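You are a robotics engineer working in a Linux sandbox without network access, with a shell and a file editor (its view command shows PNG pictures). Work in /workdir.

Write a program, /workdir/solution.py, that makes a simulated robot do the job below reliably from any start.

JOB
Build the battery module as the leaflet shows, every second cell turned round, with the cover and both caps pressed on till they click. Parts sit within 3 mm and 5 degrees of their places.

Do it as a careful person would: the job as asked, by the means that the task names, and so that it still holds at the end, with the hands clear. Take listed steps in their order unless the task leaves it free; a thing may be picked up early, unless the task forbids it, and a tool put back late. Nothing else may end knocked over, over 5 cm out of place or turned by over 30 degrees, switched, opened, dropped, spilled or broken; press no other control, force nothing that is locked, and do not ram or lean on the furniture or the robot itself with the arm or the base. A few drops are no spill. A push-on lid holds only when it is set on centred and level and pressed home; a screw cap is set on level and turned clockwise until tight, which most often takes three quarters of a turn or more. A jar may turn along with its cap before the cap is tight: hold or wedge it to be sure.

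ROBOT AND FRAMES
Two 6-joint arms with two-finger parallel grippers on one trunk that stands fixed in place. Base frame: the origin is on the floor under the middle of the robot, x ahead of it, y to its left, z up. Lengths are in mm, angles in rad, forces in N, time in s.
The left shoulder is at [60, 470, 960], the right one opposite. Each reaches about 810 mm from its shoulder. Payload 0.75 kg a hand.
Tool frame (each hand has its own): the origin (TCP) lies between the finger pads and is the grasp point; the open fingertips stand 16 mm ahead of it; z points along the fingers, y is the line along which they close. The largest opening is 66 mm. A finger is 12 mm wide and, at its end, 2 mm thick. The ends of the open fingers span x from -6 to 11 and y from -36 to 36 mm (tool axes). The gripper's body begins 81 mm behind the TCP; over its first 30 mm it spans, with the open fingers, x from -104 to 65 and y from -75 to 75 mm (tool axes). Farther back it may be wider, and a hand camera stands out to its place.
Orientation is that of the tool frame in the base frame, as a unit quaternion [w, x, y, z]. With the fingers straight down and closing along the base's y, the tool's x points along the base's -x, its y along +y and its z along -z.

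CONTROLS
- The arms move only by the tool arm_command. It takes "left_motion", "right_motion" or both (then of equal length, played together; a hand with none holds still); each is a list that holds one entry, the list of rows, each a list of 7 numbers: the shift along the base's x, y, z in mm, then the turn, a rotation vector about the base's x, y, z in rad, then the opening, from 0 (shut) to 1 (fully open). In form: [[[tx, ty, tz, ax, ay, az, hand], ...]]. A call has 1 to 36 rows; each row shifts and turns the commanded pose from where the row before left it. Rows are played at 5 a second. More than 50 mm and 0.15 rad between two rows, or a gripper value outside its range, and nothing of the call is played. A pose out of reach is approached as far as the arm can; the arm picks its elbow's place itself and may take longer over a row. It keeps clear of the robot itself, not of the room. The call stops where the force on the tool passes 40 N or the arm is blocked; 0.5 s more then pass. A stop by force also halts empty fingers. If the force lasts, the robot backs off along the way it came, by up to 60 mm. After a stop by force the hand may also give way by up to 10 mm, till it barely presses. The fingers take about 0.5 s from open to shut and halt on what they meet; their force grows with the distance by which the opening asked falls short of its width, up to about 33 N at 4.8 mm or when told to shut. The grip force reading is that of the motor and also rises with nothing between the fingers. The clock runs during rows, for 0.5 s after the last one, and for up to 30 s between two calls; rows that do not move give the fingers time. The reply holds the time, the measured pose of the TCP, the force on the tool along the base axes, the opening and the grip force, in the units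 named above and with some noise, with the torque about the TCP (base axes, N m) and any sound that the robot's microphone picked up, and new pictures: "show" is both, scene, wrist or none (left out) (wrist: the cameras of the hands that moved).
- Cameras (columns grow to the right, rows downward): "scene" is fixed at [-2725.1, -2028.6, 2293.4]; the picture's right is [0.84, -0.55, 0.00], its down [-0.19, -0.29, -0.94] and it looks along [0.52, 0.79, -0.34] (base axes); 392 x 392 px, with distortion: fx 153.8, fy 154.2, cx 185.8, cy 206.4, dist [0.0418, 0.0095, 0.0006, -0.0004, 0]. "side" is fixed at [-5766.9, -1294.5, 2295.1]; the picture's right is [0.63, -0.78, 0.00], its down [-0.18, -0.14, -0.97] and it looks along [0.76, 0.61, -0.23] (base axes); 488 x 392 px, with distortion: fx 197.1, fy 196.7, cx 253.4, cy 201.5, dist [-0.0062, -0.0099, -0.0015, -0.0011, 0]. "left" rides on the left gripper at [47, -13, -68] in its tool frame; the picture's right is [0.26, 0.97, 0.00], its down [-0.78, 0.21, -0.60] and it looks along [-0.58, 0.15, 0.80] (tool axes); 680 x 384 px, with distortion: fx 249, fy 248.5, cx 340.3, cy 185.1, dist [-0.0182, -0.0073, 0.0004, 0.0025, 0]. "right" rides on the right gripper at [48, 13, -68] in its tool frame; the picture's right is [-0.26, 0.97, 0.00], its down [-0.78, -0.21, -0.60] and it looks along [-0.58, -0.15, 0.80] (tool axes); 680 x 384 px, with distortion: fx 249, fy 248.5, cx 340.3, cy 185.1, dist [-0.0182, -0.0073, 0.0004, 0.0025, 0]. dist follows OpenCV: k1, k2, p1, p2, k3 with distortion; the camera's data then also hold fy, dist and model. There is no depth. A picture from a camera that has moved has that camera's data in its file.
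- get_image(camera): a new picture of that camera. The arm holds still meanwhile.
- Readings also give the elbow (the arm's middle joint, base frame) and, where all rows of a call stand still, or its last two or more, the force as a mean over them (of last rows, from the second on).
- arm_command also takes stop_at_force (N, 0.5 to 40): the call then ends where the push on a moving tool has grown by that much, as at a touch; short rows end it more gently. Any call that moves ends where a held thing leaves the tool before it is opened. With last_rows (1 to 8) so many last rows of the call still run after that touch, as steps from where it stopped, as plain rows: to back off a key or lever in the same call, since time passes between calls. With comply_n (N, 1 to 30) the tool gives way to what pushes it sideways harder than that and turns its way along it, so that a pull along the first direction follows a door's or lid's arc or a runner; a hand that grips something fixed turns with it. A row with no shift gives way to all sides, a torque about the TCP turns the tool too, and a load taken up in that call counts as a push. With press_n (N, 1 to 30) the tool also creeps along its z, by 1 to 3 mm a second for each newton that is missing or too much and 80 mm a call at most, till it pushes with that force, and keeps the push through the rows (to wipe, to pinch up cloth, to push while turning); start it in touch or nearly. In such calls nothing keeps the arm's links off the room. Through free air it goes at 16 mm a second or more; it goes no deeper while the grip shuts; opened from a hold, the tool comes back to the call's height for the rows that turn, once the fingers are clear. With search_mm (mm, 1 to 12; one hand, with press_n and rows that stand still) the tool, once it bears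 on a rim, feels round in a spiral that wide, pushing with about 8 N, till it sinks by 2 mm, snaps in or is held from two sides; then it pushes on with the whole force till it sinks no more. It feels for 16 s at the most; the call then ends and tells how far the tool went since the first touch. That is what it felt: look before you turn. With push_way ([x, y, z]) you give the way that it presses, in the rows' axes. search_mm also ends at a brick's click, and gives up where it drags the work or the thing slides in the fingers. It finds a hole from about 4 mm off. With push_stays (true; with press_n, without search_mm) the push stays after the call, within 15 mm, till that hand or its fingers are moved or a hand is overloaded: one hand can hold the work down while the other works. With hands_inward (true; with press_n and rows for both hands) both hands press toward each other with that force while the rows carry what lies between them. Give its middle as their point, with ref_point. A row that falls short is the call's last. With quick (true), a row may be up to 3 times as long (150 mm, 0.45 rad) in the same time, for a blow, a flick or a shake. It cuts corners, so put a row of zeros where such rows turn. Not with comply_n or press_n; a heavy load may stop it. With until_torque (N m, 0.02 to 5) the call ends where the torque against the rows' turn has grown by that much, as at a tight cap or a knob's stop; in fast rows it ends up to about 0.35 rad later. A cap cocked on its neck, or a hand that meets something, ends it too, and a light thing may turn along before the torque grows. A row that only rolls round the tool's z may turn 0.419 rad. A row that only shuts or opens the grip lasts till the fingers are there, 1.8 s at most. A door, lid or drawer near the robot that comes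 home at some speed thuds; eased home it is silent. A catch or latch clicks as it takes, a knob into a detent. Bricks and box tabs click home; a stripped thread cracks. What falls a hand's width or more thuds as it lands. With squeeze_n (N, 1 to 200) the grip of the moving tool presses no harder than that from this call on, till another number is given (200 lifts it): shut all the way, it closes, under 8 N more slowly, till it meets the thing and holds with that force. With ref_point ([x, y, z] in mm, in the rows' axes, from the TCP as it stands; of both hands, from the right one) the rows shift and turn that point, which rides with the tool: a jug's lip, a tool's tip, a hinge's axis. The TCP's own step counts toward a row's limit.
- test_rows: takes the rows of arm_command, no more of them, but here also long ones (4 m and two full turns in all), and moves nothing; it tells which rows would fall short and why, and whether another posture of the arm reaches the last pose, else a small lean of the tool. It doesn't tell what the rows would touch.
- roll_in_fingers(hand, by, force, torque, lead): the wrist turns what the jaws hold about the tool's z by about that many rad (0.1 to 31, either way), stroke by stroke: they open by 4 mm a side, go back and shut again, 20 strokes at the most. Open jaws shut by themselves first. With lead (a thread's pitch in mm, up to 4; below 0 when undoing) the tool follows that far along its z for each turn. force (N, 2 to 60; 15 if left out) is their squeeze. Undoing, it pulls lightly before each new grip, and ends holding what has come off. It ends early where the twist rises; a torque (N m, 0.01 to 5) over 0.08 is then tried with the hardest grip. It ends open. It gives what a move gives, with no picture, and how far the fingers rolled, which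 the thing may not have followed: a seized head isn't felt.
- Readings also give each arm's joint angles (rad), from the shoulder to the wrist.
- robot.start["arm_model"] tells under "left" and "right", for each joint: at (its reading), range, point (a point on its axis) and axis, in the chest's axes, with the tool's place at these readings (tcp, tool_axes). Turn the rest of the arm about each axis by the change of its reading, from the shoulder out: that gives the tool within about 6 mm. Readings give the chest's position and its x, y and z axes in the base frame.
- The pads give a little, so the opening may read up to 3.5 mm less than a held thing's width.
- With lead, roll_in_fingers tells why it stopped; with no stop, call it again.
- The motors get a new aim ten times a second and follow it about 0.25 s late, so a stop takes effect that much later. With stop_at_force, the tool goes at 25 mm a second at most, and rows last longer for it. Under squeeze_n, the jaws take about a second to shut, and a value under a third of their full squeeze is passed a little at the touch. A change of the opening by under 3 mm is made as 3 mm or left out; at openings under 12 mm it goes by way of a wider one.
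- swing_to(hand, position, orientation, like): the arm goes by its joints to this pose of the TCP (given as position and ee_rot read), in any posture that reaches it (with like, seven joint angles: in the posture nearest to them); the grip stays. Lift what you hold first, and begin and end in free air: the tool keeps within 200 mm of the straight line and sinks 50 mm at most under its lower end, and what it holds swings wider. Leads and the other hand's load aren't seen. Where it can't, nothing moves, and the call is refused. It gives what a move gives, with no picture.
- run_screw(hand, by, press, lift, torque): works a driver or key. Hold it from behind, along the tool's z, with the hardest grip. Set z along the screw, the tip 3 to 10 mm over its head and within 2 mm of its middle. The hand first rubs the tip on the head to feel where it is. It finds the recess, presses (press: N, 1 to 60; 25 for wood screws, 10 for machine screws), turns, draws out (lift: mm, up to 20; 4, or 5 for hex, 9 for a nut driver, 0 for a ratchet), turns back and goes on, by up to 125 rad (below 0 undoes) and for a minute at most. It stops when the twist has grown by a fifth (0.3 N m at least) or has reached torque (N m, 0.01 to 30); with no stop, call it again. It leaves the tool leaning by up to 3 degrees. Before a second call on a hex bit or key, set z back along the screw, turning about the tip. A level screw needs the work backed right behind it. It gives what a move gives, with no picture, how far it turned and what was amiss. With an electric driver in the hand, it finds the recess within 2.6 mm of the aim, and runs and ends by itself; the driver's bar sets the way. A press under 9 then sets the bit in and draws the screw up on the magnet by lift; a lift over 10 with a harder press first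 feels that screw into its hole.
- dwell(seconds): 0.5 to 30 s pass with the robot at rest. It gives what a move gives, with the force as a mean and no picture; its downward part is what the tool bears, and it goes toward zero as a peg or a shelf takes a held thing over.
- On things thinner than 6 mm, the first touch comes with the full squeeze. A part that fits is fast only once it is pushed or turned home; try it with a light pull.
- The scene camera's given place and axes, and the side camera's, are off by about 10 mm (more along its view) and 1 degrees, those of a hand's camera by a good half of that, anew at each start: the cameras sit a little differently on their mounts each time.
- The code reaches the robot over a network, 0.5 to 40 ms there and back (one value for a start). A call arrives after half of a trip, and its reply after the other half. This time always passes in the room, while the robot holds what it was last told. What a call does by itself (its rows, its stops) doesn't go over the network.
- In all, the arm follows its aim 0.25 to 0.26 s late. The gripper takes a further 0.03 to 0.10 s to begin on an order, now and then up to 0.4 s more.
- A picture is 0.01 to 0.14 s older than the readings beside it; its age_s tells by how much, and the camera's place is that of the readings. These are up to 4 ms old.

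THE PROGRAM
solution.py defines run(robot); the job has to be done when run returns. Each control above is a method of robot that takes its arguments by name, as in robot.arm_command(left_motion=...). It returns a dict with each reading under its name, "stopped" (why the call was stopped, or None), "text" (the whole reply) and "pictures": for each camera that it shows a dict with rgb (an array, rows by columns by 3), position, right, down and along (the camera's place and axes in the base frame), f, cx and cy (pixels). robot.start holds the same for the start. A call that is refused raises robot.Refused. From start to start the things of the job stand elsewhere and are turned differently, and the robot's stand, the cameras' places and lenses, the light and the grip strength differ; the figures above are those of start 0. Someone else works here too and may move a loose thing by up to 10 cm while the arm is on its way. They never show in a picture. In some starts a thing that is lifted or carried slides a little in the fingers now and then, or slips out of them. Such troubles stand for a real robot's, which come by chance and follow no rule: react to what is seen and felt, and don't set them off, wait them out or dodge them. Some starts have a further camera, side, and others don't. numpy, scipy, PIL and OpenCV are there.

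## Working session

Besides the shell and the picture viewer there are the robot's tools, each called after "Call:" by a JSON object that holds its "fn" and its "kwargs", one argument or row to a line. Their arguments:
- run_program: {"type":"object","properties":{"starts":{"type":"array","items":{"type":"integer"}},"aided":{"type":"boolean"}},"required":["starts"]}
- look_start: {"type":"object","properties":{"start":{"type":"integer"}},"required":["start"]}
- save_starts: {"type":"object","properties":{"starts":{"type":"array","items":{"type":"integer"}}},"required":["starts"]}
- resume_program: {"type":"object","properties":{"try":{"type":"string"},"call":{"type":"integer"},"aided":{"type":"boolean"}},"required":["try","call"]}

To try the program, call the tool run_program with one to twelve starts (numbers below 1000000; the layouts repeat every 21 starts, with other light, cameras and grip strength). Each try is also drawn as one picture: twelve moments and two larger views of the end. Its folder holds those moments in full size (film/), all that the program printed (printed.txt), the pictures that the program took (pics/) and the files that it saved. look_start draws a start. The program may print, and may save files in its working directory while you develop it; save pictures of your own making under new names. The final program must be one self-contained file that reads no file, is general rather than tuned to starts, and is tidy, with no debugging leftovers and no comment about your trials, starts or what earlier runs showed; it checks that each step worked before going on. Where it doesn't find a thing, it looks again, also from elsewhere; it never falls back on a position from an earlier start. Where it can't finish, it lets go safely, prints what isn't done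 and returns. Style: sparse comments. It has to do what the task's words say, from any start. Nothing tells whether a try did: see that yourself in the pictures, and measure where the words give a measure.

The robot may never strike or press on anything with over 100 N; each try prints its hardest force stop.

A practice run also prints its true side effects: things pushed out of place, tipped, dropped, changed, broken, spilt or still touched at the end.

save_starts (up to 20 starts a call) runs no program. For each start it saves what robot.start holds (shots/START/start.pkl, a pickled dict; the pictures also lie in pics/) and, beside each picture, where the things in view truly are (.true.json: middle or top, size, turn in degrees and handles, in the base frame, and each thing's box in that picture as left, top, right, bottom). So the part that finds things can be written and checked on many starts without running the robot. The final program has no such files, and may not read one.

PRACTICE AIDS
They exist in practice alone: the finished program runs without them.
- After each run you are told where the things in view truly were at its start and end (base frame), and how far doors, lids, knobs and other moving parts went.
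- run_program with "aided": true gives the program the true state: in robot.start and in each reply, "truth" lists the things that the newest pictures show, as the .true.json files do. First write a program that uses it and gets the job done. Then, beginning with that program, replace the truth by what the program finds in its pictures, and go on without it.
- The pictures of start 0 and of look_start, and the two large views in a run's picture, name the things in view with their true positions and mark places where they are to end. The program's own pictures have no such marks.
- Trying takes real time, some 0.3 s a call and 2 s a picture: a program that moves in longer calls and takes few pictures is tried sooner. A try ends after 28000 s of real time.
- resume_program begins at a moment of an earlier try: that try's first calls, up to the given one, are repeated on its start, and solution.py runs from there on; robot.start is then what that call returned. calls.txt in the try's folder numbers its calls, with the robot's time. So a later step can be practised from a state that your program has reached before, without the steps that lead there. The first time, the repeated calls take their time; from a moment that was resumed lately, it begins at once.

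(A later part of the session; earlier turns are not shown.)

```bash
cd /workdir; cat src/c_vision.py src/d_search.py
```

```text
# ---------------------------------------------------------------- pictures

GREEN, BLUE, RED, ORANGE, YELLOW, DARK, GREY, WHITE = range(8)
SUITS = np.zeros((len(PAINTS), 8))
for paints, hues in (("mat", {GREEN: 1}), ("blue", {BLUE: 1}), ("red", {RED: 1}), ("yellow", {YELLOW: 1}),
                     ("wood orange copper", {ORANGE: 1}), ("black ring hole", {DARK: 1, GREY: 0.4}),
                     ("white", {WHITE: 1, GREY: 0.5}), ("vent steel case floor", {GREY: 1, WHITE: 0.7, DARK: 0.6}),
                     ("cover handle", {GREY: 1, DARK: 0.9}), ("pit", dict.fromkeys(range(8), 0.8))):
    SUITS[np.ix_([PAINTS.index(paint) for paint in paints.split()], list(hues))] = list(hues.values())


def classify(image, free):
    hue, saturation, value = cv2.split(cv2.cvtColor(image / 255, cv2.COLOR_RGB2HSV))
    tinted = saturation * value > 0.055
    mat = tinted & (hue > 120) & (hue < 178) & (saturation > 0.28)
    level = np.median(value[mat & free]) if (mat & free).sum() > 1500 else 0.53
    strong = tinted & (saturation > np.where(value > 0.85, 0.28, 0.4))
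    return np.uint8(np.select(
        [mat, strong & (hue > 190) & (hue < 240), strong & ((hue < 13) | (hue > 335)), strong & (hue < 39),
         strong & (hue < 72), value < 0.58 * level, value < min(1.35 * level, 0.88)], range(7), WHITE))


def sample(image, u):
    u = u.astype(np.float32)
    return cv2.remap(image, u[..., 0], u[..., 1], cv2.INTER_LINEAR, borderMode=cv2.BORDER_REPLICATE)


class Lens:
    def __init__(self, fx, fy, cx, cy, width, height):
        self.focal, self.centre, self.size = np.array([fx, fy]), np.array([cx, cy]), np.array([width, height])

    def pixel(self, P):
        return self.focal * P[..., :2] / np.maximum(P[..., 2:], 5) + self.centre

    def ray(self, u):
        return np.concatenate([(u - self.centre) / self.focal, np.ones(u.shape[:-1] + (1,))], -1)

    def shift(self, P, n):
        """Pixels that the points P move along n for a small shift and turn in the camera frame."""
        a = n * self.focal / P[:, 2:]
        a = np.c_[a, -(a * P[:, :2]).sum(1) / P[:, 2]]
        return np.c_[a, np.cross(P, a)]

    def window(self, shape, T, pad):
        P = apply(T, shape.vertices)
        u = self.pixel(P)
        low = np.clip(np.floor(u.min(0)) - pad, 0, self.size).astype(int)
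        high = np.clip(np.ceil(u.max(0)) + pad, 0, self.size).astype(int)
        return (low, high) if (high - low).min() > 12 and P[:, 2].max() > 20 else None

    def outside_fingers(self, mount, width):
        covered = np.zeros(self.size[::-1], np.uint8)
        blade = np.vstack([FINGER.reshape(-1, 3), (20, 5, -40)])
        for s, P in itertools.product((1, -1), (blade, KNUCKLE)):
            u = self.pixel(apply(inv(mount), (P + (0, width / 2, 0)) * (1, s, 1)))
            cv2.fillConvexPoly(covered, cv2.convexHull(np.rint(u).astype(np.int32)), 1)
        return cv2.dilate(covered, np.ones((5, 5), np.uint8)) == 0

    def draw(self, items, low, high, fine=2):
        """Draws (shape, pose in the camera frame) pairs: inverse depth, a face per pixel, and the faces."""
        us, vs = (np.float32(a - 0.5 + (np.arange((b - a) * fine) + 0.5) / fine) for a, b in zip(low, high))
        depth, index = np.zeros((len(vs), len(us)), np.float32), np.zeros((len(vs), len(us)), np.int16)
        faces = [(-1, 0, 0.0, 0.0, 0.0)]
        for owner, (shape, T) in enumerate(items):
            V, N = apply(T, shape.vertices), shape.normals @ T[:3, :3].T
            U = self.pixel(V)
            if (U.max(0) < low).any() or (U.min(0) > high).any():
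                continue
            offset = (N * V[shape.cuts[:-1]]).sum(1)
            for i in np.flatnonzero(offset < -1e-3):
                P, u = V[shape.cuts[i]:shape.cuts[i + 1]], U[shape.cuts[i]:shape.cuts[i + 1]]
                if P[:, 2].min() < 8:
                    u = self.pixel(cut_near(P, 8))
                    if len(u) < 3:
                        continue
                (a0, b0), (a1, b1) = u.min(0), u.max(0)
                (a0, a1), (b0, b1) = us.searchsorted((a0, a1)), vs.searchsorted((b0, b1))
                if a0 >= a1 or b0 >= b1:
                    continue
                X, Y, e = us[a0:a1], vs[b0:b1, None], np.concatenate([u[1:], u[:1]]) - u
                cross = u[:, 0] + (Y - u[:, 1]) * (e[:, 0] / np.where(e[:, 1] == 0, 1, e[:, 1]))
                left = np.where(e[:, 1] > 1e-9, cross, -np.inf).max(1, keepdims=True)
                right = np.where(e[:, 1] < -1e-9, cross, np.inf).min(1, keepdims=True)
                n = N[i] / offset[i]
                z = (np.float32((X - self.centre[0]) * n[0] / self.focal[0])
                     + np.float32((Y - self.centre[1]) * n[1] / self.focal[1] + n[2]))
                front = (X >= left) & (X < right) & (z > depth[b0:b1, a0:a1])
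                np.copyto(depth[b0:b1, a0:a1], z, where=front)
                index[b0:b1, a0:a1][front] = len(faces)
                faces.append((owner, shape.paints[i], *N[i]))
        return depth, index, np.array(faces)


def cut_near(P, near):
    kept = []
    for a, b in zip(P, np.roll(P, -1, 0)):
        if a[2] >= near:
            kept.append(a)
        if (a[2] >= near) != (b[2] >= near):
            kept.append(a + (b - a) * (near - a[2]) / (b[2] - a[2]))
    return np.reshape(kept, (-1, 3))


class View(Lens):
    """A hand camera's picture with the distortion taken out."""

    def __init__(self, picture):
        super().__init__(picture["f"], picture["fy"], picture["cx"], picture["cy"], *picture["rgb"].shape[1::-1])
        K = np.array([[self.focal[0], 0, self.centre[0]], [0, self.focal[1], self.centre[1]], [0, 0, 1]])
        x, y = cv2.initUndistortRectifyMap(K, np.array(picture["dist"], float), None, K, self.size.tolist(), cv2.CV_32FC1)
        self.image = cv2.remap(np.float32(picture["rgb"]), x, y, cv2.INTER_CUBIC, borderMode=cv2.BORDER_REPLICATE)
        self.image = np.clip(self.image, 0, 255)
        self.free = (x > 1) & (x < self.size[0] - 2) & (y > 1) & (y < self.size[1] - 2)
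        U, _, V = np.linalg.svd(np.array([picture["right"], picture["down"], picture["along"]]).T)
        self.read = frame(picture["position"], U @ V)
        self.smooth = {blur: cv2.GaussianBlur(self.image, (0, 0), blur) for blur in (0.6, 1.1)}
        self.hues, self.pose, self.measured = classify(self.smooth[0.6], self.free), None, set()

    def agreement(self, items):
        """Shares of the first item: in plain view, coloured as drawn, and showing the bare mat."""
        shape, T = items[0]
        window = self.window(shape, T, 0)
        if window is None:
            return 0.0, 0.0, 0.0
        low, high = window
        _, index, faces = self.draw(items, low, high, 1)
        area = np.s_[low[1]:high[1], low[0]:high[0]]
        own = (faces[index, 0] == 0) & self.free[area]
        if own.sum() < 40:
            return 0.0, 0.0, 0.0
        whole = cv2.contourArea(cv2.convexHull(np.float32(self.pixel(apply(T, shape.vertices)))))
        hues = self.hues[area][own]
        return own.sum() / whole, SUITS[faces[index[own], 1].astype(int), hues].mean(), (hues == GREEN).mean()

    def favour(self, items):
        """By how many pixels the first item suits the picture better as it is than turned round."""
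        (shape, T), suits = items[0], []
        low, high = self.window(shape, T, 6)
        area = np.s_[low[1]:high[1], low[0]:high[0]]
        for pose in (T, T @ HALF_TURN):
            _, index, faces = self.draw([(shape, pose)] + items[1:], low, high, 1)
            suits.append(SUITS[faces[index, 1].astype(int), self.hues[area]] * (faces[index, 0] == 0))
        return (suits[0] - suits[1])[self.free[area]].sum()

    def edges(self, items, reach):
        """Points on the drawn edges of the first item, and shifts along their normals that suit the picture."""
        window = self.window(*items[0], 12)
        if window is None:
            return None
        low, high = window
        depth, index, faces = self.draw(items, low, high)
        area, paints = np.s_[low[1]:high[1], low[0]:high[0]], faces[:, 1].astype(int)
        shade = 0.72 + 0.28 * np.clip(faces[:, 2:] @ self.pose[2, :3], -0.5, 1)
        face = index[::2, ::2]
        pure = cv2.morphologyEx(face, cv2.MORPH_GRADIENT, np.ones((3, 3))) == 0
        pure &= self.free[area] & (SUITS[paints[face], self.hues[area]] > 0.45)
        colours = 3 * np.c_[np.array(list(PAINT.values()))[paints] * shade[:, None], np.ones(len(faces))]
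        np.add.at(colours, face[pure], np.c_[self.image[area][pure], np.ones(pure.sum())])
        colours = np.float32(colours / colours[:, 3:] - (0, 0, 0, 1))
        colours[0] = 0, 0, 0, 1
        drawn = cv2.resize(colours.take(index, 0), (high - low).tolist(), interpolation=cv2.INTER_AREA)
        beside = cv2.erode(np.float32((drawn[..., 3] > 0.99) & self.free[area]), np.ones((min(reach, 12) + 3,) * 2))[..., None]
        ground = cv2.blur(np.dstack([self.image[area] * beside, beside]), (25, 25)) + 0.01 * np.float32([*PAINT["mat"], 1])
        drawn = drawn[..., :3] + drawn[..., 3:] * ground[..., :3] / ground[..., 3:]
        blur, step = (0.6, 0.5) if reach < 8 else (1.1, 1.0)
        drawn = cv2.GaussianBlur(drawn, (0, 0), blur + 0.4)
        gx, gy = (cv2.Sobel(drawn, cv2.CV_32F, *d, scale=1 / 8) for d in ((1, 0), (0, 1)))
        xx, yy, xy = (cv2.blur((a * b).sum(2), (3, 3)) for a, b in ((gx, gx), (gy, gy), (gx, gy)))
        g = np.sqrt((gx * gx + gy * gy).sum(2)) * (np.hypot(xx - yy, 2 * xy) > 0.8 * (xx + yy))
        g *= cv2.erode(np.uint8(self.free[area]), np.ones((7, 7), np.uint8))
        g[:4] = g[-4:] = g[:, :4] = g[:, -4:] = 0
        y, x = np.nonzero(g > 5)
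        angle = np.arctan2(2 * xy[y, x], xx[y, x] - yy[y, x]) / 2
        n = np.c_[np.cos(angle), np.sin(angle)]
        dx, dy = np.rint(n).astype(int).T
        keep = (g[y, x] >= g[y + dy, x + dx]) & (g[y, x] > g[y - dy, x - dx])
        keep &= np.where(np.abs(n[:, 0]) > np.abs(n[:, 1]), y, x) % (2 if (high - low).prod() < 1e4 else 3) == 0
        u = np.c_[x, y].astype(float)
        a, b = (tuple(np.rint(2 * u + 0.5 + s * 2.2 * n).astype(int).T[::-1]) for s in (1, -1))
        keep &= faces[np.where(depth[a] > depth[b], index[a], index[b]), 0] == 0
        if keep.sum() < 6:
            return None
        z = np.maximum(depth[a], depth[b])
        z = np.where(np.abs(depth[a] - depth[b]) < 0.02 * z, (depth[a] + depth[b]) / 2, z)
        u, n, z = u[keep], n[keep], z[keep]

        def slopes(image, at, count):
            along = at[:, None] + (np.arange(-count, count + 2) - 0.5)[:, None] * step * n[:, None]
            return np.diff(sum(sample(image, along + k * n[:, None, ::-1] * (1, -1)) for k in (-1, 0, 1)) / 3, axis=1)

        span = int(reach / step)
        A = slopes(drawn, u, 5)
        B = np.lib.stride_tricks.sliding_window_view(slopes(self.smooth[blur], u + low, 5 + span), 11, axis=1)
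        aa, bb = (A * A).sum((1, 2))[:, None], np.einsum("nsck,nsck->ns", B, B)
        c = np.einsum("nkc,nsck->ns", A, B) / np.sqrt(aa * (bb + 0.06 * aa + 8 * step))
        before, mid, after = c[:, :-2], c[:, 1:-1], c[:, 2:]
        quality = np.where((mid > before) & (mid >= after) & (mid > 0.45), mid, 0)
        fraction = np.clip(0.5 * (before - after) / np.minimum(before - 2 * mid + after, -1e-6), -0.5, 0.5)
        top = np.argsort(-quality, axis=1)[:, :4]
        shifts = np.take_along_axis((np.arange(1 - span, span) + fraction) * step, top, 1)
        weight = np.clip(np.sqrt(aa[:, 0] / step) / 25, 0.2, 1)
        return self.shift(self.ray(u + low) / z[:, None], n), shifts, np.take_along_axis(quality, top, 1), weight

    def fit(self, shape, expected, spread, others, reaches, start=None):
        """Fits a pose (camera frame) to the edges; spread is the covariance of the expected one, in its own frame."""
        prior, T = np.linalg.inv(spread), expected if start is None else start
        for reach in reaches:
            found = self.edges([(shape, T)] + others, reach)
            if found is None:
                return None
            J, shifts, quality, weight = found
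            J, pull, x = J @ adjoint(T), prior @ log(inv(T) @ expected), np.zeros(6)
            for sigma in np.geomspace(0.7 * reach, max(0.6, reach / 8), 8):
                p = quality ** 2 * np.exp(-((shifts - (J @ x)[:, None]) / sigma) ** 2 / 2)
                total = p.sum(1)
                w = weight * total / (total + 0.15) * quality.max(1) / max(sigma, 1) ** 2
                H, g = J.T @ (J * w[:, None]), J.T @ (w * (p * shifts).sum(1) / np.maximum(total, 1e-12))
                x = np.linalg.solve(H + prior, g + pull)
            T = T @ exp(x)
        hits = ((np.abs(shifts - (J @ x)[:, None]) < 1.2) & (quality > 0.6)).any(1)
        return Fit(T, H, g - H @ x, np.average(hits, weights=weight), hits.sum())

    def find_mount(self, mount, width):
        """Where the camera sits on the hand, from the outline of the open fingers, and how well that fits."""
        P, D = [], []
        for s in (1, -1):
            for (a, b), t in zip(FINGER, (np.linspace(0.04, 0.7, 16), np.linspace(0.25, 0.75, 5), np.linspace(0.3, 0.95, 16))):
                P.append((a + (b - a) * t[:, None] + (0, width / 2, 0)) * (1, s, 1))
                D.append(np.tile((b - a) * (s, 1, s) * 1e-3, (len(t), 1)))
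        P, D, bright = np.vstack(P), np.vstack(D), self.smooth[0.6].max(2)

        def outline(x):
            T = inv(mount @ exp(x))
            u = self.pixel(apply(T, P))
            t = self.pixel(apply(T, P + D)) - u
            return apply(T, P), u, t[:, ::-1] * (1, -1) / norm(t)[:, None]

        C, u, n = outline(np.zeros(6))
        grid = np.mgrid[-13:14, -13:14, -22:23:2].reshape(3, -1).T
        score = []
        for part in np.array_split(grid, 16):
            U = self.pixel(C - part[:, None])
            score.append(np.clip(np.log((sample(bright, U + 3 * n) + 10) / (sample(bright, U - 3 * n) + 10)), -0.1, 0.6).mean(1))
        x = np.r_[grid[np.concatenate(score).argmax()], 0.0, 0.0, 0.0]
        prior = np.diag(np.array([4, 4, 6, 0.009, 0.009, 0.009]) ** -2.0)
        for reach in (8, 5, 3, 3, 3):
            C, u, n = outline(x)
            s = np.arange(-reach, reach + 0.1, 0.5)
            d = np.diff(sample(bright, u[:, None] + s[:, None] * n[:, None]), axis=1)
            k = d[:, 1:-1].argmax(1) + 1
            before, mid, after = (d[np.arange(len(k)), k + i] for i in (-1, 0, 1))
            r = s[k] + 0.25 + 0.5 * np.clip(0.5 * (before - after) / np.minimum(before - 2 * mid + after, -1e-6), -0.5, 0.5)
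            J, dx = -self.shift(C, n), np.zeros(6)
            seen = (mid > 4) & (u[:, 0] > 3) & (u < self.size - 4).all(1)
            for sigma in (reach / 2, reach / 4, 0.5):
                w = 4 * seen / (1 + ((r - J @ dx) / sigma) ** 2)
                dx = np.linalg.solve(J.T @ (J * w[:, None]) + prior, J.T @ (w * r) - prior @ x)
            x += dx
        return mount @ exp(x), ((np.abs(r - J @ dx) < 0.8) & seen).mean()


Fit = namedtuple("Fit", "pose information gradient match hits")
# ---------------------------------------------------------------- searching a picture

# Per kind: how many there are, the grid step of the search, and the hues that must be near.
KINDS = {"case": (1, 7, [ORANGE]), "rack": (1, 7, [YELLOW]), "cover": (1, 7, [RED, WHITE]), "cell": (4, 5, [BLUE]),
         "separator": (3, 4, [YELLOW]), "stand": (1, 7, [ORANGE]), "link": (3, 3, [ORANGE]),
         "red cap": (1, 3, [RED]), "black cap": (1, 3, [DARK])}
SMALL = ("link", "red cap", "black cap")
HEIGHT = {"case": 8.0, "separator": 6.0}
AREA = np.array([(170.0, -900.0), (1000.0, 750.0)])
BEARINGS, ELEVATIONS = 16, np.radians([30, 52, 75])


def rest_pose(kind, rest):
    """A part's pose over the table's origin: rest 0 is upright."""
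    return planar(0, 0, TABLE + HEIGHT.get(kind, 0.0))


@lru_cache(None)
def templates(kind, rest):
    """For each way of looking at a part: points on it and just beside it, and the hues that suit them."""
    shape, T = SHAPES[kind], rest_pose(kind, rest)
    middle, size = apply(T, shape.middle), norm(shape.high - shape.low)
    lens, rng = Lens(36000 / size, 36000 / size, 80, 80, 160, 160), np.random.default_rng(0)
    rim = int(np.clip(600 / size, 4, 14))
    beside = np.where(SUITS[np.unique(shape.paints[shape.paints != PAINTS.index("pit")])].max(0) > 0.5, 0.1, 0.5)
    beside[GREEN] = 1
    points, suits = [], []
    for bearing, elevation in itertools.product(np.arange(BEARINGS) * 2 * np.pi / BEARINGS, ELEVATIONS):
        R = turn(2, bearing) @ turn(1, -np.pi / 2 - elevation)
        camera = frame(middle - 300 * R[:, 2], R)
        depth, index, faces = lens.draw([(shape, inv(camera) @ T)], (0, 0), (160, 160), 1)
        paint = faces[index, 1].astype(int)
        weight = (paint > 0) / np.sqrt(np.bincount(paint.ravel())[paint] + 200)
        inside = rng.choice(paint.size, 72, p=weight.ravel() / weight.sum())
        gap = cv2.distanceTransform(np.uint8(paint == 0), cv2.DIST_L2, 3)
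        outside = rng.choice(np.flatnonzero((gap > 0.6 * rim) & (gap <= rim)), 48)
        depth = np.where(paint > 0, depth, cv2.dilate(depth, np.ones((2 * rim + 3,) * 2, np.uint8)))
        order = rng.permutation(120)
        chosen = np.r_[inside, outside][order]
        u = np.c_[chosen % 160, chosen // 160].astype(float)
        points.append(apply(camera, lens.ray(u) / depth.ravel()[chosen, None]))
        suits.append(np.vstack([SUITS[paint.ravel()[inside]], np.tile(beside, (48, 1))])[order])
    return np.float32(points), np.float32(suits)


def score(view, hues, kind, rest, places, count):
    """How well the hues (8: hidden) suit a part at each of these places (x, y, yaw)."""
    points, suits = templates(kind, rest)
    suits = np.dstack([suits, np.full(suits.shape[:2], 0.42, np.float32)])
    to_camera, scores = np.float32(inv(view.pose)), []
    for part in np.array_split(np.float32(places), len(places) * count // 200000 + 1):
        d = view.pose[:2, 3] - part[:, :2]
        bearing = np.rint((np.arctan2(d[:, 1], d[:, 0]) - part[:, 2]) * BEARINGS / 2 / np.pi).astype(int) % BEARINGS
        elevation = np.arctan2(view.pose[2, 3] - TABLE - 30, norm(d))
        way = bearing * len(ELEVATIONS) + np.abs(elevation[:, None] - ELEVATIONS).argmin(1)
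        T = to_camera @ np.float32(frame(np.c_[part[:, :2], np.zeros(len(part))], turn(2, part[:, 2])))
        u = np.clip(np.rint(view.pixel(apply(T, points[way, :count]))), 0, view.size - 1).astype(int)
        scores.append(suits[way[:, None], np.arange(count), hues[u[..., 1], u[..., 0]]].mean(1))
    return np.concatenate(scores)


def search(view, free, kind, rest=0):
    """Likely poses of a part in the free pixels, best first."""
    shape, (_, step, needed), T = SHAPES[kind], KINDS[kind], rest_pose(kind, rest)
    hues = np.where(free, view.hues, 8)
    hues[[0, -1]] = hues[:, [0, -1]] = 8
    grid = np.stack(np.meshgrid(*(np.arange(*AREA[:, k], step) for k in (0, 1)), indexing="ij"), -1)
    P = apply(inv(view.pose), np.dstack([grid, np.full(grid.shape[:2], apply(T, shape.middle)[2])]))
    u = np.clip(np.rint(view.pixel(P)), 0, view.size - 1).astype(int)
    seen = np.where((P[..., 2] > 40) & (norm(P) < 750), hues[u[..., 1], u[..., 0]], 8)
    size = norm((shape.high - shape.low)[:2])
    seeds = cv2.dilate(np.uint8((seen != GREEN) & (seen != 8)), np.ones((3, 3), np.uint8)) > 0
    for hue in needed + [GREEN]:
        seeds &= cv2.blur(np.float32(seen == hue), (int(size / step) + 3,) * 2) > (0.1 if hue == GREEN else 0.008)
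    if not seeds.any():
        return []
    sweep = 2 * np.pi / shape.turns if shape.turns else 0.1
    yaws = np.arange(-0.4, 0.41, 0.1) if kind == "case" else np.arange(0, sweep, 2.2 * step / size)
    places = np.array([np.c_[grid[seeds], np.full(seeds.sum(), yaw)] for yaw in yaws]).reshape(-1, 3)
    places = places[np.argsort(-score(view, hues, kind, rest, places, 16))[:4000]]
    scores, found = score(view, hues, kind, rest, places, 120), []
    while len(found) < 6 and scores.max() > 0.62:
        place = places[scores.argmax()]
        for scale in (0.6, 0.3):
            near = place + np.mgrid[-2:3, -2:3, -2:3].reshape(3, -1).T * scale * np.array([step, step, 1.6 * step / size])
            fine = score(view, hues, kind, rest, near, 120)
            place = near[fine.argmax()]
        found.append((fine.max(), planar(place[0], place[1], 0, place[2] * (shape.turns > 0)) @ T))
        scores[norm(places[:, :2] - place[:2]) < max(18, 0.3 * size)] = 0
    return sorted(found, key=lambda f: -f[0])


def on_mat(view, free, shape, pose):
    """Whether the mat shows all round a small part."""
    x, y, _ = apply(pose, shape.middle)
    u = view.pixel(apply(inv(view.pose), circle(x, y, TABLE, norm(shape.high - shape.low) / 2 + 12, 40)))
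    u = np.rint(u[((u > 0) & (u < view.size - 1)).all(1)]).astype(int)
    hues = view.hues[u[:, 1], u[:, 0]][free[u[:, 1], u[:, 0]]]
    return len(hues) > 12 and (hues == GREEN).mean() > 0.68
```

```bash
cd /workdir; cat src/e_arm.py src/f_world.py
```

```text
# ---------------------------------------------------------------- arms

OPEN = 66.0
STIFFNESS = np.array([43.0, 265.0, 227.0, 10.4, 37.0, 10.4])
FRICTION = np.array([0.12, 3.0, 1.2, 0.04, 0.12, 0.04])
PLAYS = np.array([(-2.5, 0, -1.5, -3, -3.8, -3), (2.5, 0, 11.5, 3, 2.5, 3)]) * 1e-3
SAG = np.array([0, 0, 1.3, 11, 15, 0]) * 1e-3  # rad for each N m of weight
JITTER = np.array([1.3, 2.2, 2.5, 5.0, 5.0, 4.0]) * 1e-3
STRENGTH, RESERVE = 17.3, 1.0  # the torque, in N m, up to which the shoulder rises readily, and what more it may
SUBSETS = [np.flatnonzero(bits) for bits in itertools.product((0, 1), repeat=6)][1:]


def stairs(before, path, dragging):
    """Postures, and whether each is a stair.

    With the arm nearly straight, the friction of shoulder and elbow turning against each other
    reads as a collision. There they take turns, the rising one first unless the table is to bear the load.
    """
    for q in path:
        d = q - before
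        if min(q[2], before[2]) < 0.95 and d[1] * d[2] < 0 and min(abs(d[1]), abs(d[2])) > 3e-4:
            half, waiting = before + d / 2, 1 + int((d[2] > 0) != dragging)
            half[[waiting, 3 - waiting]] = before[waiting], q[3 - waiting]
            half[4] -= (half[1] + half[2] - before[1] - before[2] - (d[1] + d[2]) / 2) * np.cos(q[3])
            yield half, True
            yield q, True
        else:
            yield q, False
        before = q


class Arm:
    """One arm: its calibration, and joint-level control that allows for sag and friction."""

    def __init__(self, robot, side):
        self.robot, self.side = robot, side
        self.errors = np.zeros(18)  # base pose, joint offsets, tool pose
        self.opening, self.strength = 1.0, STRENGTH
        self.learnt = np.zeros((2, 6))
        self.take(robot.start)
        self.aim, self.lost = self.q.copy(), True
        self.held, self.snaps = None, 0
        view = View(robot.start["pictures"][side])
        self.told_mount = inv(self.read) @ view.read
        self.mount, self.mount_match = view.find_mount(self.told_mount, self.width)

    def take(self, reply):
        side = self.side
        q = np.array(reply[side + "_joint angles"])[[0, 1, 3, 4, 5, 6]] * SIGN[side]
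        w, x, y, z = reply[side + "_ee_rot"]
        self.read = frame(reply[side + "_position"], Rotation.from_quat([x, y, z, w]).as_matrix())
        T, axes, points = chain(q)  # the tool's position is read more finely than the joints
        J = np.vstack([np.cross(axes, T[:3, 3] - points).T / 160, axes.T])
        r = np.r_[(self.read[:3, 3] - SHOULDER[side] - T[:3, 3]) / 160, rotvec(self.read[:3, :3] @ T[:3, :3].T)]
        self.q = q + np.linalg.solve(J.T @ J + np.eye(6), J.T @ r)
        self.width = reply[side + "_width"]
        self.force = np.array(reply.get(side + "_mean force", reply[side + "_wrist_force"]))
        self.reply = reply

    def call(self, control, **arguments):
        try:
            self.take(getattr(self.robot, control)(**arguments))
        except self.robot.Refused as refusal:
            raise Trouble(str(refusal)) from refusal
        self.snaps += "snap" in self.reply["text"]

    def base(self):
        return shifted(exp(self.errors[:6]), SHOULDER[self.side])

    def pose(self, q):
        return self.base() @ chain(q + self.errors[6:12])[0] @ exp(self.errors[12:])

    def forearm(self, q):
        q = q + self.errors[6:12]
        return self.base() @ frame(chain(q)[2][..., 3, :], turn(2, q[..., 0]) @ turn(1, q[..., 1] + q[..., 2]))

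    def joints(self, T):
        return inverse(inv(self.base()) @ T @ inv(exp(self.errors[12:]))) - self.errors[6:12]

    def tool(self):
        return self.pose(self.q)

    def view(self):
        view = View(self.reply["pictures"][self.side])
        view.free &= view.outside_fingers(self.mount, self.width)
        view.q = inverse(frame(self.read[:3, 3] - SHOULDER[self.side], (view.read @ inv(self.told_mount))[:3, :3]))
        return view

    def jacobian(self, q, point):
        _, axes, points = chain(q + self.errors[6:12])
        base = self.base()
        axes = axes @ base[:3, :3].T
        return np.vstack([np.cross(axes, point - apply(base, points)).T, axes.T])

    def weight(self):
        return self.held.weight if self.held else 0.0

    def overload(self, q, weight):
        """How much more torque it takes to raise the shoulder with this weight in the hand than there is."""
        return np.maximum(shoulder_torque(q, weight)[1] - self.strength, 0) * (weight > 0)

    def lag(self, q, way):
        """How far each joint is off its command while it moves the given way (1, -1, or 0 for at ease)."""
        sag = self.jacobian(q, self.pose(q)[:3, 3])[2] * -1e-3 * (self.weight() + 3) * SAG
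        edges = PLAYS + sag + np.outer((-0.33, 0.33), np.abs(sag))
        edges[:, 1] = np.array(shoulder_torque(q, self.weight())) / STIFFNESS[1]
        forward, backward = edges + self.learnt
        return forward * (1 + way) / 2 + backward * (1 - way) / 2

    def play(self, aims, rest=1, look=False):
        """Commands these joint angles one after the other, a row each or more."""
        rows, before = [], self.aim
        for aim in aims:
            for n in itertools.count(1):
                T = chain(np.linspace(before, aim, n + 1))[0]
                steps = [np.r_[b[:3, 3] - a[:3, 3], rotvec(b[:3, :3] @ a[:3, :3].T)] for a, b in zip(T, T[1:])]
                if all(norm(s[:3]) < 48 and norm(s[3:]) < 0.145 for s in steps):
                    break
            rows += zip(steps, np.linspace(before, aim, n + 1)[1:])
            before = aim
        rows += [(np.zeros(6), before)] * rest
        for i in range(0, len(rows), 36):
            part = rows[i:i + 36]
            motion = [[[float(v) for v in step] + [float(self.opening)] for step, _ in part]]
            show = "wrist" if look and i + 36 >= len(rows) else "none"
            TRACE["aims"] = self.side, self.weight(), self.learnt.copy(), self.q, self.aim, np.array([a for _, a in part])  # DBG
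            self.call("arm_command", show=show, **{self.side + "_motion": motion})
            self.aim = part[-1][1]
            if self.reply["stopped"] or "out of reach" in self.reply["text"]:
                self.aim, self.lost = self.q - np.clip(0, self.lag(self.q, 1), self.lag(self.q, -1)), True
                return False
        return True

    def swing(self, q):
        """Goes by the joints to an absolute command."""
        aim = q - self.lag(q, 0)
        T = shifted(chain(aim)[0], SHOULDER[self.side])
        x, y, z, w = Rotation.from_matrix(T[:3, :3]).as_quat().tolist()
        like = np.insert(aim * SIGN[self.side], 2, 0).tolist()
        self.call("swing_to", hand=self.side, position=T[:3, 3].tolist(), orientation=[w, x, y, z], like=like)
        self.aim, self.lost = aim, bool(self.reply["stopped"])

    def follow(self, path, learn=0.0, rest=0, look=False, dragging=False):
        """Runs along a list of joint angles, leading each joint by its friction, and eases off at the end."""
        if self.lost:
            with suppress(Trouble):
                self.swing(self.q)
        aims, at, last = [], self.q, np.zeros(6)
        for q, stair in stairs(self.q, np.minimum(path, HIGH), dragging):
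            way = np.sign(q - at) * (np.abs(q - at) > 3e-4)
            at, last = np.where(way, q, at), np.where(way, way, last)
            lead = np.where((way == 0) & stair & [0, 1, 1, 0, 0, 0], -0.3 * last, last)
            aims += [at - self.lag(q, lead)] * (3 if stair else 1)
        aims += aims[-1:] * 2 + [at - self.lag(at, 0)]
        if np.abs(at - self.q).max() < 0.04:
            aims = np.where(last == 0, self.aim, aims)
        start = self.q
        done = self.play(aims, rest, look)
        needed = shoulder_torque(self.q, self.weight())[1]
        if self.weight() and not dragging and self.q[1] > at[1] + 0.02 and 0 < self.strength - needed < 2:
            self.strength = max(needed - 0.6, STRENGTH - 2.5)
            dbg("weak", self.strength)  # DBG
        elif done and learn and not self.lost:
            miss = np.clip(self.q - at, -0.012, 0.012)
            change = np.where(np.abs(self.q - start) < 5e-4, miss - 1e-3 * last, learn * miss)
            for j in np.flatnonzero(last):
                self.learnt[int(last[j] < 0), j] += change[j]
            self.learnt = np.clip(self.learnt, -0.015, 0.015)
        return done

    def glide(self, legs, speed=40.0, **options):
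        """Runs along legs of joint angles, easing into and out of each; speed is in mm a row."""
        path = []
        for leg in legs:
            change = np.diff(leg, axis=0)
            spare = np.maximum(self.strength + 1.2 - shoulder_torque(leg[1:], self.weight())[1], 0.8)
            steps = np.max([norm(np.diff(self.pose(leg)[:, :3, 3], axis=0)), 330 * np.abs(change).max(1),
                            -100 * speed * change[:, 1] / spare], 0)
            s = np.r_[0, np.cumsum(steps)]
            if s[-1] > 0.5:
                u = np.linspace(0, 1, int(1.4 * s[-1] / speed) + 3)[1:]
                u = s[-1] * (0.4 * u + 0.3 - 0.3 * np.cos(np.pi * u))
                path += list(np.transpose([np.interp(u, s, q) for q in leg.T]))
        return self.follow(path or [self.q], **options)

    def dip(self, depth):
        """Lowers the hand by the shoulder alone, which keeps it from straying sideways."""
        angle = -depth / self.jacobian(self.q, self.tool()[:3, 3])[2, 1]
        return self.follow([self.q + angle * s * np.eye(6)[1] for s in (1 / 3, 2 / 3, 1)])

    def felt(self, tip):
        """The force on the tip that best explains how far the joints yield, and the torques left over."""
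        A = self.jacobian(self.q, apply(self.tool(), tip))[:3].T * 1e-3
        torque = STIFFNESS * (self.q - self.aim - self.lag(self.q, 0))
        force = np.linalg.lstsq(A / FRICTION[:, None], torque / FRICTION, rcond=None)[0]
        return force, torque - A @ force

    def lean(self, q, tip, force):
        """Bears straight down with this force on what the tip touches in the posture q."""
        torque = self.jacobian(q, apply(self.pose(q), tip))[2] * 1e-3 * force + self.felt(tip)[1]
        return self.play(np.linspace(self.aim, q - self.lag(q, 0) - torque / STIFFNESS, 5)[1:], 4)

    def grip(self, width, rows=4, look=False):
        self.opening = np.clip(width / OPEN, 0, 1)
        return self.play([], rows, look)

    def holds(self):
        return self.width > max(self.held.width - 5, 0.6)

    def error(self, goal, held):
        return log(inv(goal) @ self.tool() @ held)

    def settle(self, goal, held, tolerance, tries=10):
        """Nudges single joints till the frame held (in the tool) lies at the goal within the tolerance."""
        tolerance = np.array(tolerance, float)
        for _ in range(tries):
            e = self.error(goal, held) / tolerance
            if np.abs(e).max() < 1:
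                return True
            J = np.kron(np.eye(2), goal[:3, :3].T) @ self.jacobian(self.q, goal[:3, 3]) / tolerance[:, None]
            best, weak = (e @ e, None), self.overload(self.q, self.weight()) > RESERVE
            for use in SUBSETS:
                A = J[:, use]
                step = -np.linalg.solve(A.T @ A + 300 * np.eye(len(use)), A.T @ e)
                cost = ((e + A @ step) ** 2).sum() + 0.3 * ((A * JITTER[use]) ** 2).sum() + 300 * step @ step
                step = np.bincount(use, step, 6)
                if cost < best[0] and np.abs(step).max() > 5e-4 and not (weak and step[1] < 0):
                    best = cost, step
            if best[1] is None or not self.follow([self.q + best[1]], learn=0.4):
                break
        return np.abs(self.error(goal, held) / tolerance).max() < 1
# ---------------------------------------------------------------- what is where

Sighting = namedtuple("Sighting", "arm q thing pose information gradient")
ARM_SPREAD = np.array([5, 5, 5, 0.012, 0.012, 0.004, 0.015, 0.015, 0.015, 0.05, 0.05, 0.05,
                       0.7, 0.7, 0.7, 0.005, 0.005, 0.005])
ON_TABLE = np.array([300, 300, 0.1, 0.001, 0.001, 3])
NEARBY = np.array([3, 3, 0.1, 0.001, 0.001, 0.05])
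ROUGHLY = np.array([15, 15, 0.1, 0.001, 0.001, 0.5])
NOISE = np.diag(np.array([0.25, 0.25, 0.3, 0.003, 0.003, 0.002]) ** 2)
PLAY = np.diag(np.array([0.5, 0.5, 0.1, 0.001, 0.001, 0.005]) ** 2)
MAP_STEP = 5.0


class Thing:
    """A part at rest. Once it has moved, a new Thing stands for it."""

    def __init__(self, kind, pose, spread=ON_TABLE, loose=True):
        self.kind, self.shape, self.loose = kind, SHAPES[kind], loose
        self.pose = self.anchor = pose
        self.prior = np.diag(np.asarray(spread, float) ** -2.0)
        if loose:
            A = np.kron(np.eye(2), pose[:3, :3])
            self.prior = A.T @ self.prior @ A
        self.index, self.seen, self.favour = None, 0.0, 0.0


class World:
    def __init__(self, arms):
        self.arms, self.things, self.past, self.sightings = arms, [], [], []
        self.covariance = np.diag(np.tile(ARM_SPREAD, len(arms)) ** 2)
        self.settled = 0
        self.grid = np.stack(np.meshgrid(*(np.arange(*AREA[:, k], MAP_STEP) for k in (0, 1)), indexing="ij"), -1)
        self.mat = np.zeros(self.grid.shape[:2])
        self.table, self.boards, self.lost = None, [], {}

    def add(self, thing):
        thing.index = len(self.covariance)
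        self.covariance = np.pad(self.covariance, (0, 6))
        self.covariance[-6:, -6:] = np.linalg.inv(thing.prior)
        self.things.append(thing)
        return thing

    def remove(self, thing):
        if thing in self.things:
            self.things.remove(thing)
            self.past.append(thing)

    def renew(self, thing):
        self.remove(thing)
        own = slice(thing.index, thing.index + 6)
        fresh = Thing(thing.kind, thing.pose, loose=thing.loose)
        fresh.prior, fresh.seen, fresh.favour = np.linalg.inv(self.covariance[own, own] + PLAY), thing.seen, thing.favour
        return self.add(fresh)

    def all(self, kind):
        return [thing for thing in self.things if thing.kind == kind]

    def lacking(self):
        """The kinds of which a part has not been found."""
        have = [t.kind for t in self.things] + [arm.held.kind for arm in self.arms if arm.held]
        if "stand" not in have and "separator" not in have:
            return [k for k in KINDS if have.count(k) < KINDS[k][0] and k not in ("stand", "separator")]
        return [k for k in KINDS if have.count(k) < KINDS[k][0] and k != "rack"]

    def linearise(self, arm, q, pose):
        """A pose as the camera has it, and how that changes with the arm's errors."""
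        tool, base = arm.pose(q), arm.base()
        J = np.c_[adjoint(base), arm.jacobian(q, np.zeros(3)), adjoint(tool)]
        first = 18 * self.arms.index(arm)
        return inv(tool @ arm.mount) @ pose, -adjoint(inv(pose)) @ J, np.arange(first, first + 18)

    def adjust(self, rounds):
        """Bundle adjustment of the arms' errors and the things' poses."""
        things = self.things + self.past
        for _ in range(rounds):
            H, g = np.zeros_like(self.covariance), np.zeros(len(self.covariance))
            for i, arm in enumerate(self.arms):
                own = np.arange(18 * i, 18 * i + 18)
                H[own, own], g[own] = ARM_SPREAD ** -2.0, -arm.errors * ARM_SPREAD ** -2.0
            for thing in things:
                own = slice(thing.index, thing.index + 6)
                H[own, own], g[own] = thing.prior, thing.prior @ log(inv(thing.pose) @ thing.anchor)
            for i, s in enumerate(self.sightings):
                pose, J, columns = self.linearise(s.arm, s.q, s.thing.pose)
                J, columns = np.c_[J, np.eye(6)], np.r_[columns, s.thing.index + np.arange(6)]
                r = log(inv(pose) @ s.pose) + s.gradient
                w = 1 / (1 + r @ s.information @ r / 30) if i < self.settled else 1
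                H[np.ix_(columns, columns)] += w * J.T @ s.information @ J
                g[columns] += w * J.T @ s.information @ r
            self.covariance, self.settled = np.linalg.inv(H), len(self.sightings)
            step = self.covariance @ g
            for i, arm in enumerate(self.arms):
                arm.errors = arm.errors + step[18 * i:18 * i + 18]
            for thing in things:
                thing.pose = thing.pose @ exp(step[thing.index:thing.index + 6])

    def scene(self, arm, view, without=None):
        items = [(t.shape, inv(view.pose) @ t.pose) for t in self.things if t is not without]
        return items + ([(arm.held.shape, inv(arm.mount) @ arm.held.pose)] if arm.held else [])

    def measure(self, arm, view, thing, start=None):
        """Fits a thing to the picture and keeps the sighting if it is good."""
        expected, J, columns = self.linearise(arm, view.q, thing.pose)
        J, columns = np.c_[J, np.eye(6)], np.r_[columns, thing.index + np.arange(6)]
        spread = 2 * J @ self.covariance[np.ix_(columns, columns)] @ J.T + 4 * NOISE
        doubt = np.sqrt(np.trace(spread[:3, :3])) * view.focal[0] / norm(apply(expected, thing.shape.middle))
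        reaches = (7, 3, 3) if start is not None else (5, 3) if doubt < 2 else (10, 5, 3) if doubt < 6 else (24, 12, 6, 3)
        others = self.scene(arm, view, thing)
        fit = view.fit(thing.shape, expected, spread, others, reaches, start)
        if fit is None or fit.match < 0.55 or fit.hits < 12:
            return False
        shown, alike, _ = view.agreement([(thing.shape, fit.pose)] + others)
        if shown < 0.15 * thing.loose or alike < 0.6:
            return False
        H = fit.information / 2
        soft = np.linalg.solve(np.eye(6) + H @ NOISE, H)
        offset = np.linalg.solve(H + 1e-3 * np.linalg.inv(spread), fit.gradient / 2)
        self.sightings.append(Sighting(arm, view.q, thing, fit.pose, (soft + soft.T) / 2, offset))
        thing.seen += fit.match * min(shown, 0.8)
        if thing.kind in ("cell", "cover"):
            thing.favour += view.favour([(thing.shape, fit.pose)] + others)
        view.measured.add(thing)
        return True

    def observe(self, arm, view, kinds=KINDS):
        """Checks the known things against a picture, and searches it for those that are lacking."""
        view.pose = arm.pose(view.q) @ arm.mount
        gone = []
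        for thing in sorted(self.things, key=lambda t: -norm(t.shape.high - t.shape.low)):
            items = [(thing.shape, inv(view.pose) @ thing.pose)] + self.scene(arm, view, thing)
            shown, alike, bare = view.agreement(items)
            if shown < (0.2 if thing.loose else 0.02) or norm(items[0][1][:3, 3]) > 620 or thing in view.measured:
                continue
            before = self.covariance[18 * self.arms.index(arm) + 11, 18 * self.arms.index(arm) + 11]
            if self.measure(arm, view, thing):
                if before > 0.01 ** 2:
                    self.adjust(2)
                    view.pose = arm.pose(view.q) @ arm.mount
            elif shown > 0.45 and (bare > 0.3 or thing.seen < 0.6) and thing.loose:
                gone.append(thing)
        for thing in gone:
            self.remove(thing)
            self.lost[thing.kind] = thing.pose[:2, 3]
        if self.settled < len(self.sightings):
            self.adjust(2)
        view.pose = arm.pose(view.q) @ arm.mount
        for kind in self.lacking():
            if kind in kinds:
                self.discover(arm, view, kind)
        for thing in [t for t in self.things if t.loose and t.favour < -8]:
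            self.remove(thing)
            self.measure(arm, view, self.add(Thing(thing.kind, thing.pose @ HALF_TURN, NEARBY)))

    def take_stock(self, views):
        """Searches the pictures for the large parts first, since bits of them can pass for small ones."""
        for kinds in (("case", "rack", "cover", "cell"), KINDS):
            for arm, view in views:
                self.observe(arm, view, kinds)
        for arm, view in views:
            self.map(arm, view)
        self.chart()

    def unexplained(self, arm, view):
        _, index, _ = view.draw(self.scene(arm, view), (0, 0), view.size, 1)
        return view.free & (cv2.dilate(np.uint8(index > 0), np.ones((3, 3), np.uint8)) == 0)

    def discover(self, arm, view, kind):
        free = self.unexplained(arm, view)
        for quality, pose in search(view, free, kind):
            if quality < 0.74 or kind not in self.lacking():
                return
            if kind in SMALL and not on_mat(view, free, SHAPES[kind], pose):
                continue
            parts = [Thing(kind, pose, loose=kind != "case")]
            if kind == "rack":
                parts = [Thing("stand", pose)] + [Thing("separator", pose @ T) for T in RACK]
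                fit = view.fit(SHAPES[kind], inv(view.pose) @ pose, np.diag([10, 10, 5, 0.03, 0.03, 0.1]) ** 2,
                               self.scene(arm, view), (10, 5, 3))
                if fit is None or fit.match < 0.6:
                    continue
                for part in parts:
                    part.start = fit.pose @ inv(pose) @ part.pose
            if any(norm((t.pose - p.pose)[:2, 3]) < 22 for t in self.things for p in parts if t.kind != "stand"):
                continue
            for part in parts:
                self.add(part)
            if sum(self.measure(arm, view, p, getattr(p, "start", inv(view.pose) @ p.pose)) for p in parts) > len(parts) / 2:
                self.adjust(2)
                view.pose = arm.pose(view.q) @ arm.mount
            else:
                del self.things[-len(parts):], self.sightings[self.settled:]
                self.covariance = self.covariance[:parts[0].index, :parts[0].index]

    def map(self, arm, view):
        """Tallies where the bare mat shows, and tells where it does from close by."""
        P = apply(inv(view.pose), np.dstack([self.grid, np.full(self.mat.shape, TABLE)]))
        u = np.rint(view.pixel(P)).astype(int)
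        inside = (P[..., 2] > 40) & (norm(P) < 750) & ((u >= 0) & (u < view.size)).all(-1)
        x, y = u[inside].T
        tally = np.zeros(self.mat.shape)
        tally[inside] = self.unexplained(arm, view)[y, x] * np.where(view.hues[y, x] == GREEN, 1, -0.5)
        self.mat += tally
        return (tally > 0) & (norm(P) < 480)

    def on_table(self, points):
        return self.table[tuple(np.clip((points - AREA[0]) // MAP_STEP, 0, np.array(self.table.shape) - 1).astype(int).T)]

    def chart(self):
        """Finds the table's outline, and takes what else stands on it for a board that leans back."""
        outline = np.zeros(self.mat.shape, np.uint8)
        cv2.fillConvexPoly(outline, cv2.convexHull(cv2.findNonZero(cv2.erode(np.uint8(self.mat >= 1), np.ones((3, 3))))), 1)
        self.table = outline > 0
        other = cv2.morphologyEx(np.uint8((self.mat < -0.9) & self.table), cv2.MORPH_OPEN, np.ones((7, 25), np.uint8))
        count, labels = cv2.connectedComponents(other)
        self.boards = []
        for label in range(1, count):
            columns = np.flatnonzero((labels == label).any(0))
            x, y = self.grid[(labels == label)[:, columns].argmax(0), columns].T
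            inner = slice(len(x) // 6, len(x) - len(x) // 6)
            slope, foot = np.polyfit(y[inner] - y.mean(), x[inner], 1)
            if np.ptp(y) > 250 and abs(slope) < 0.6 and foot > 450:
                pose = planar(foot - 5, y.mean(), TABLE, -np.arctan(slope)) @ frame(R=turn(1, 0.4))
                self.boards.append((pose, np.array([[(0, 200), (-np.ptp(y) / 2, np.ptp(y) / 2), (0, 310)]])))
                self.table &= labels != label
```

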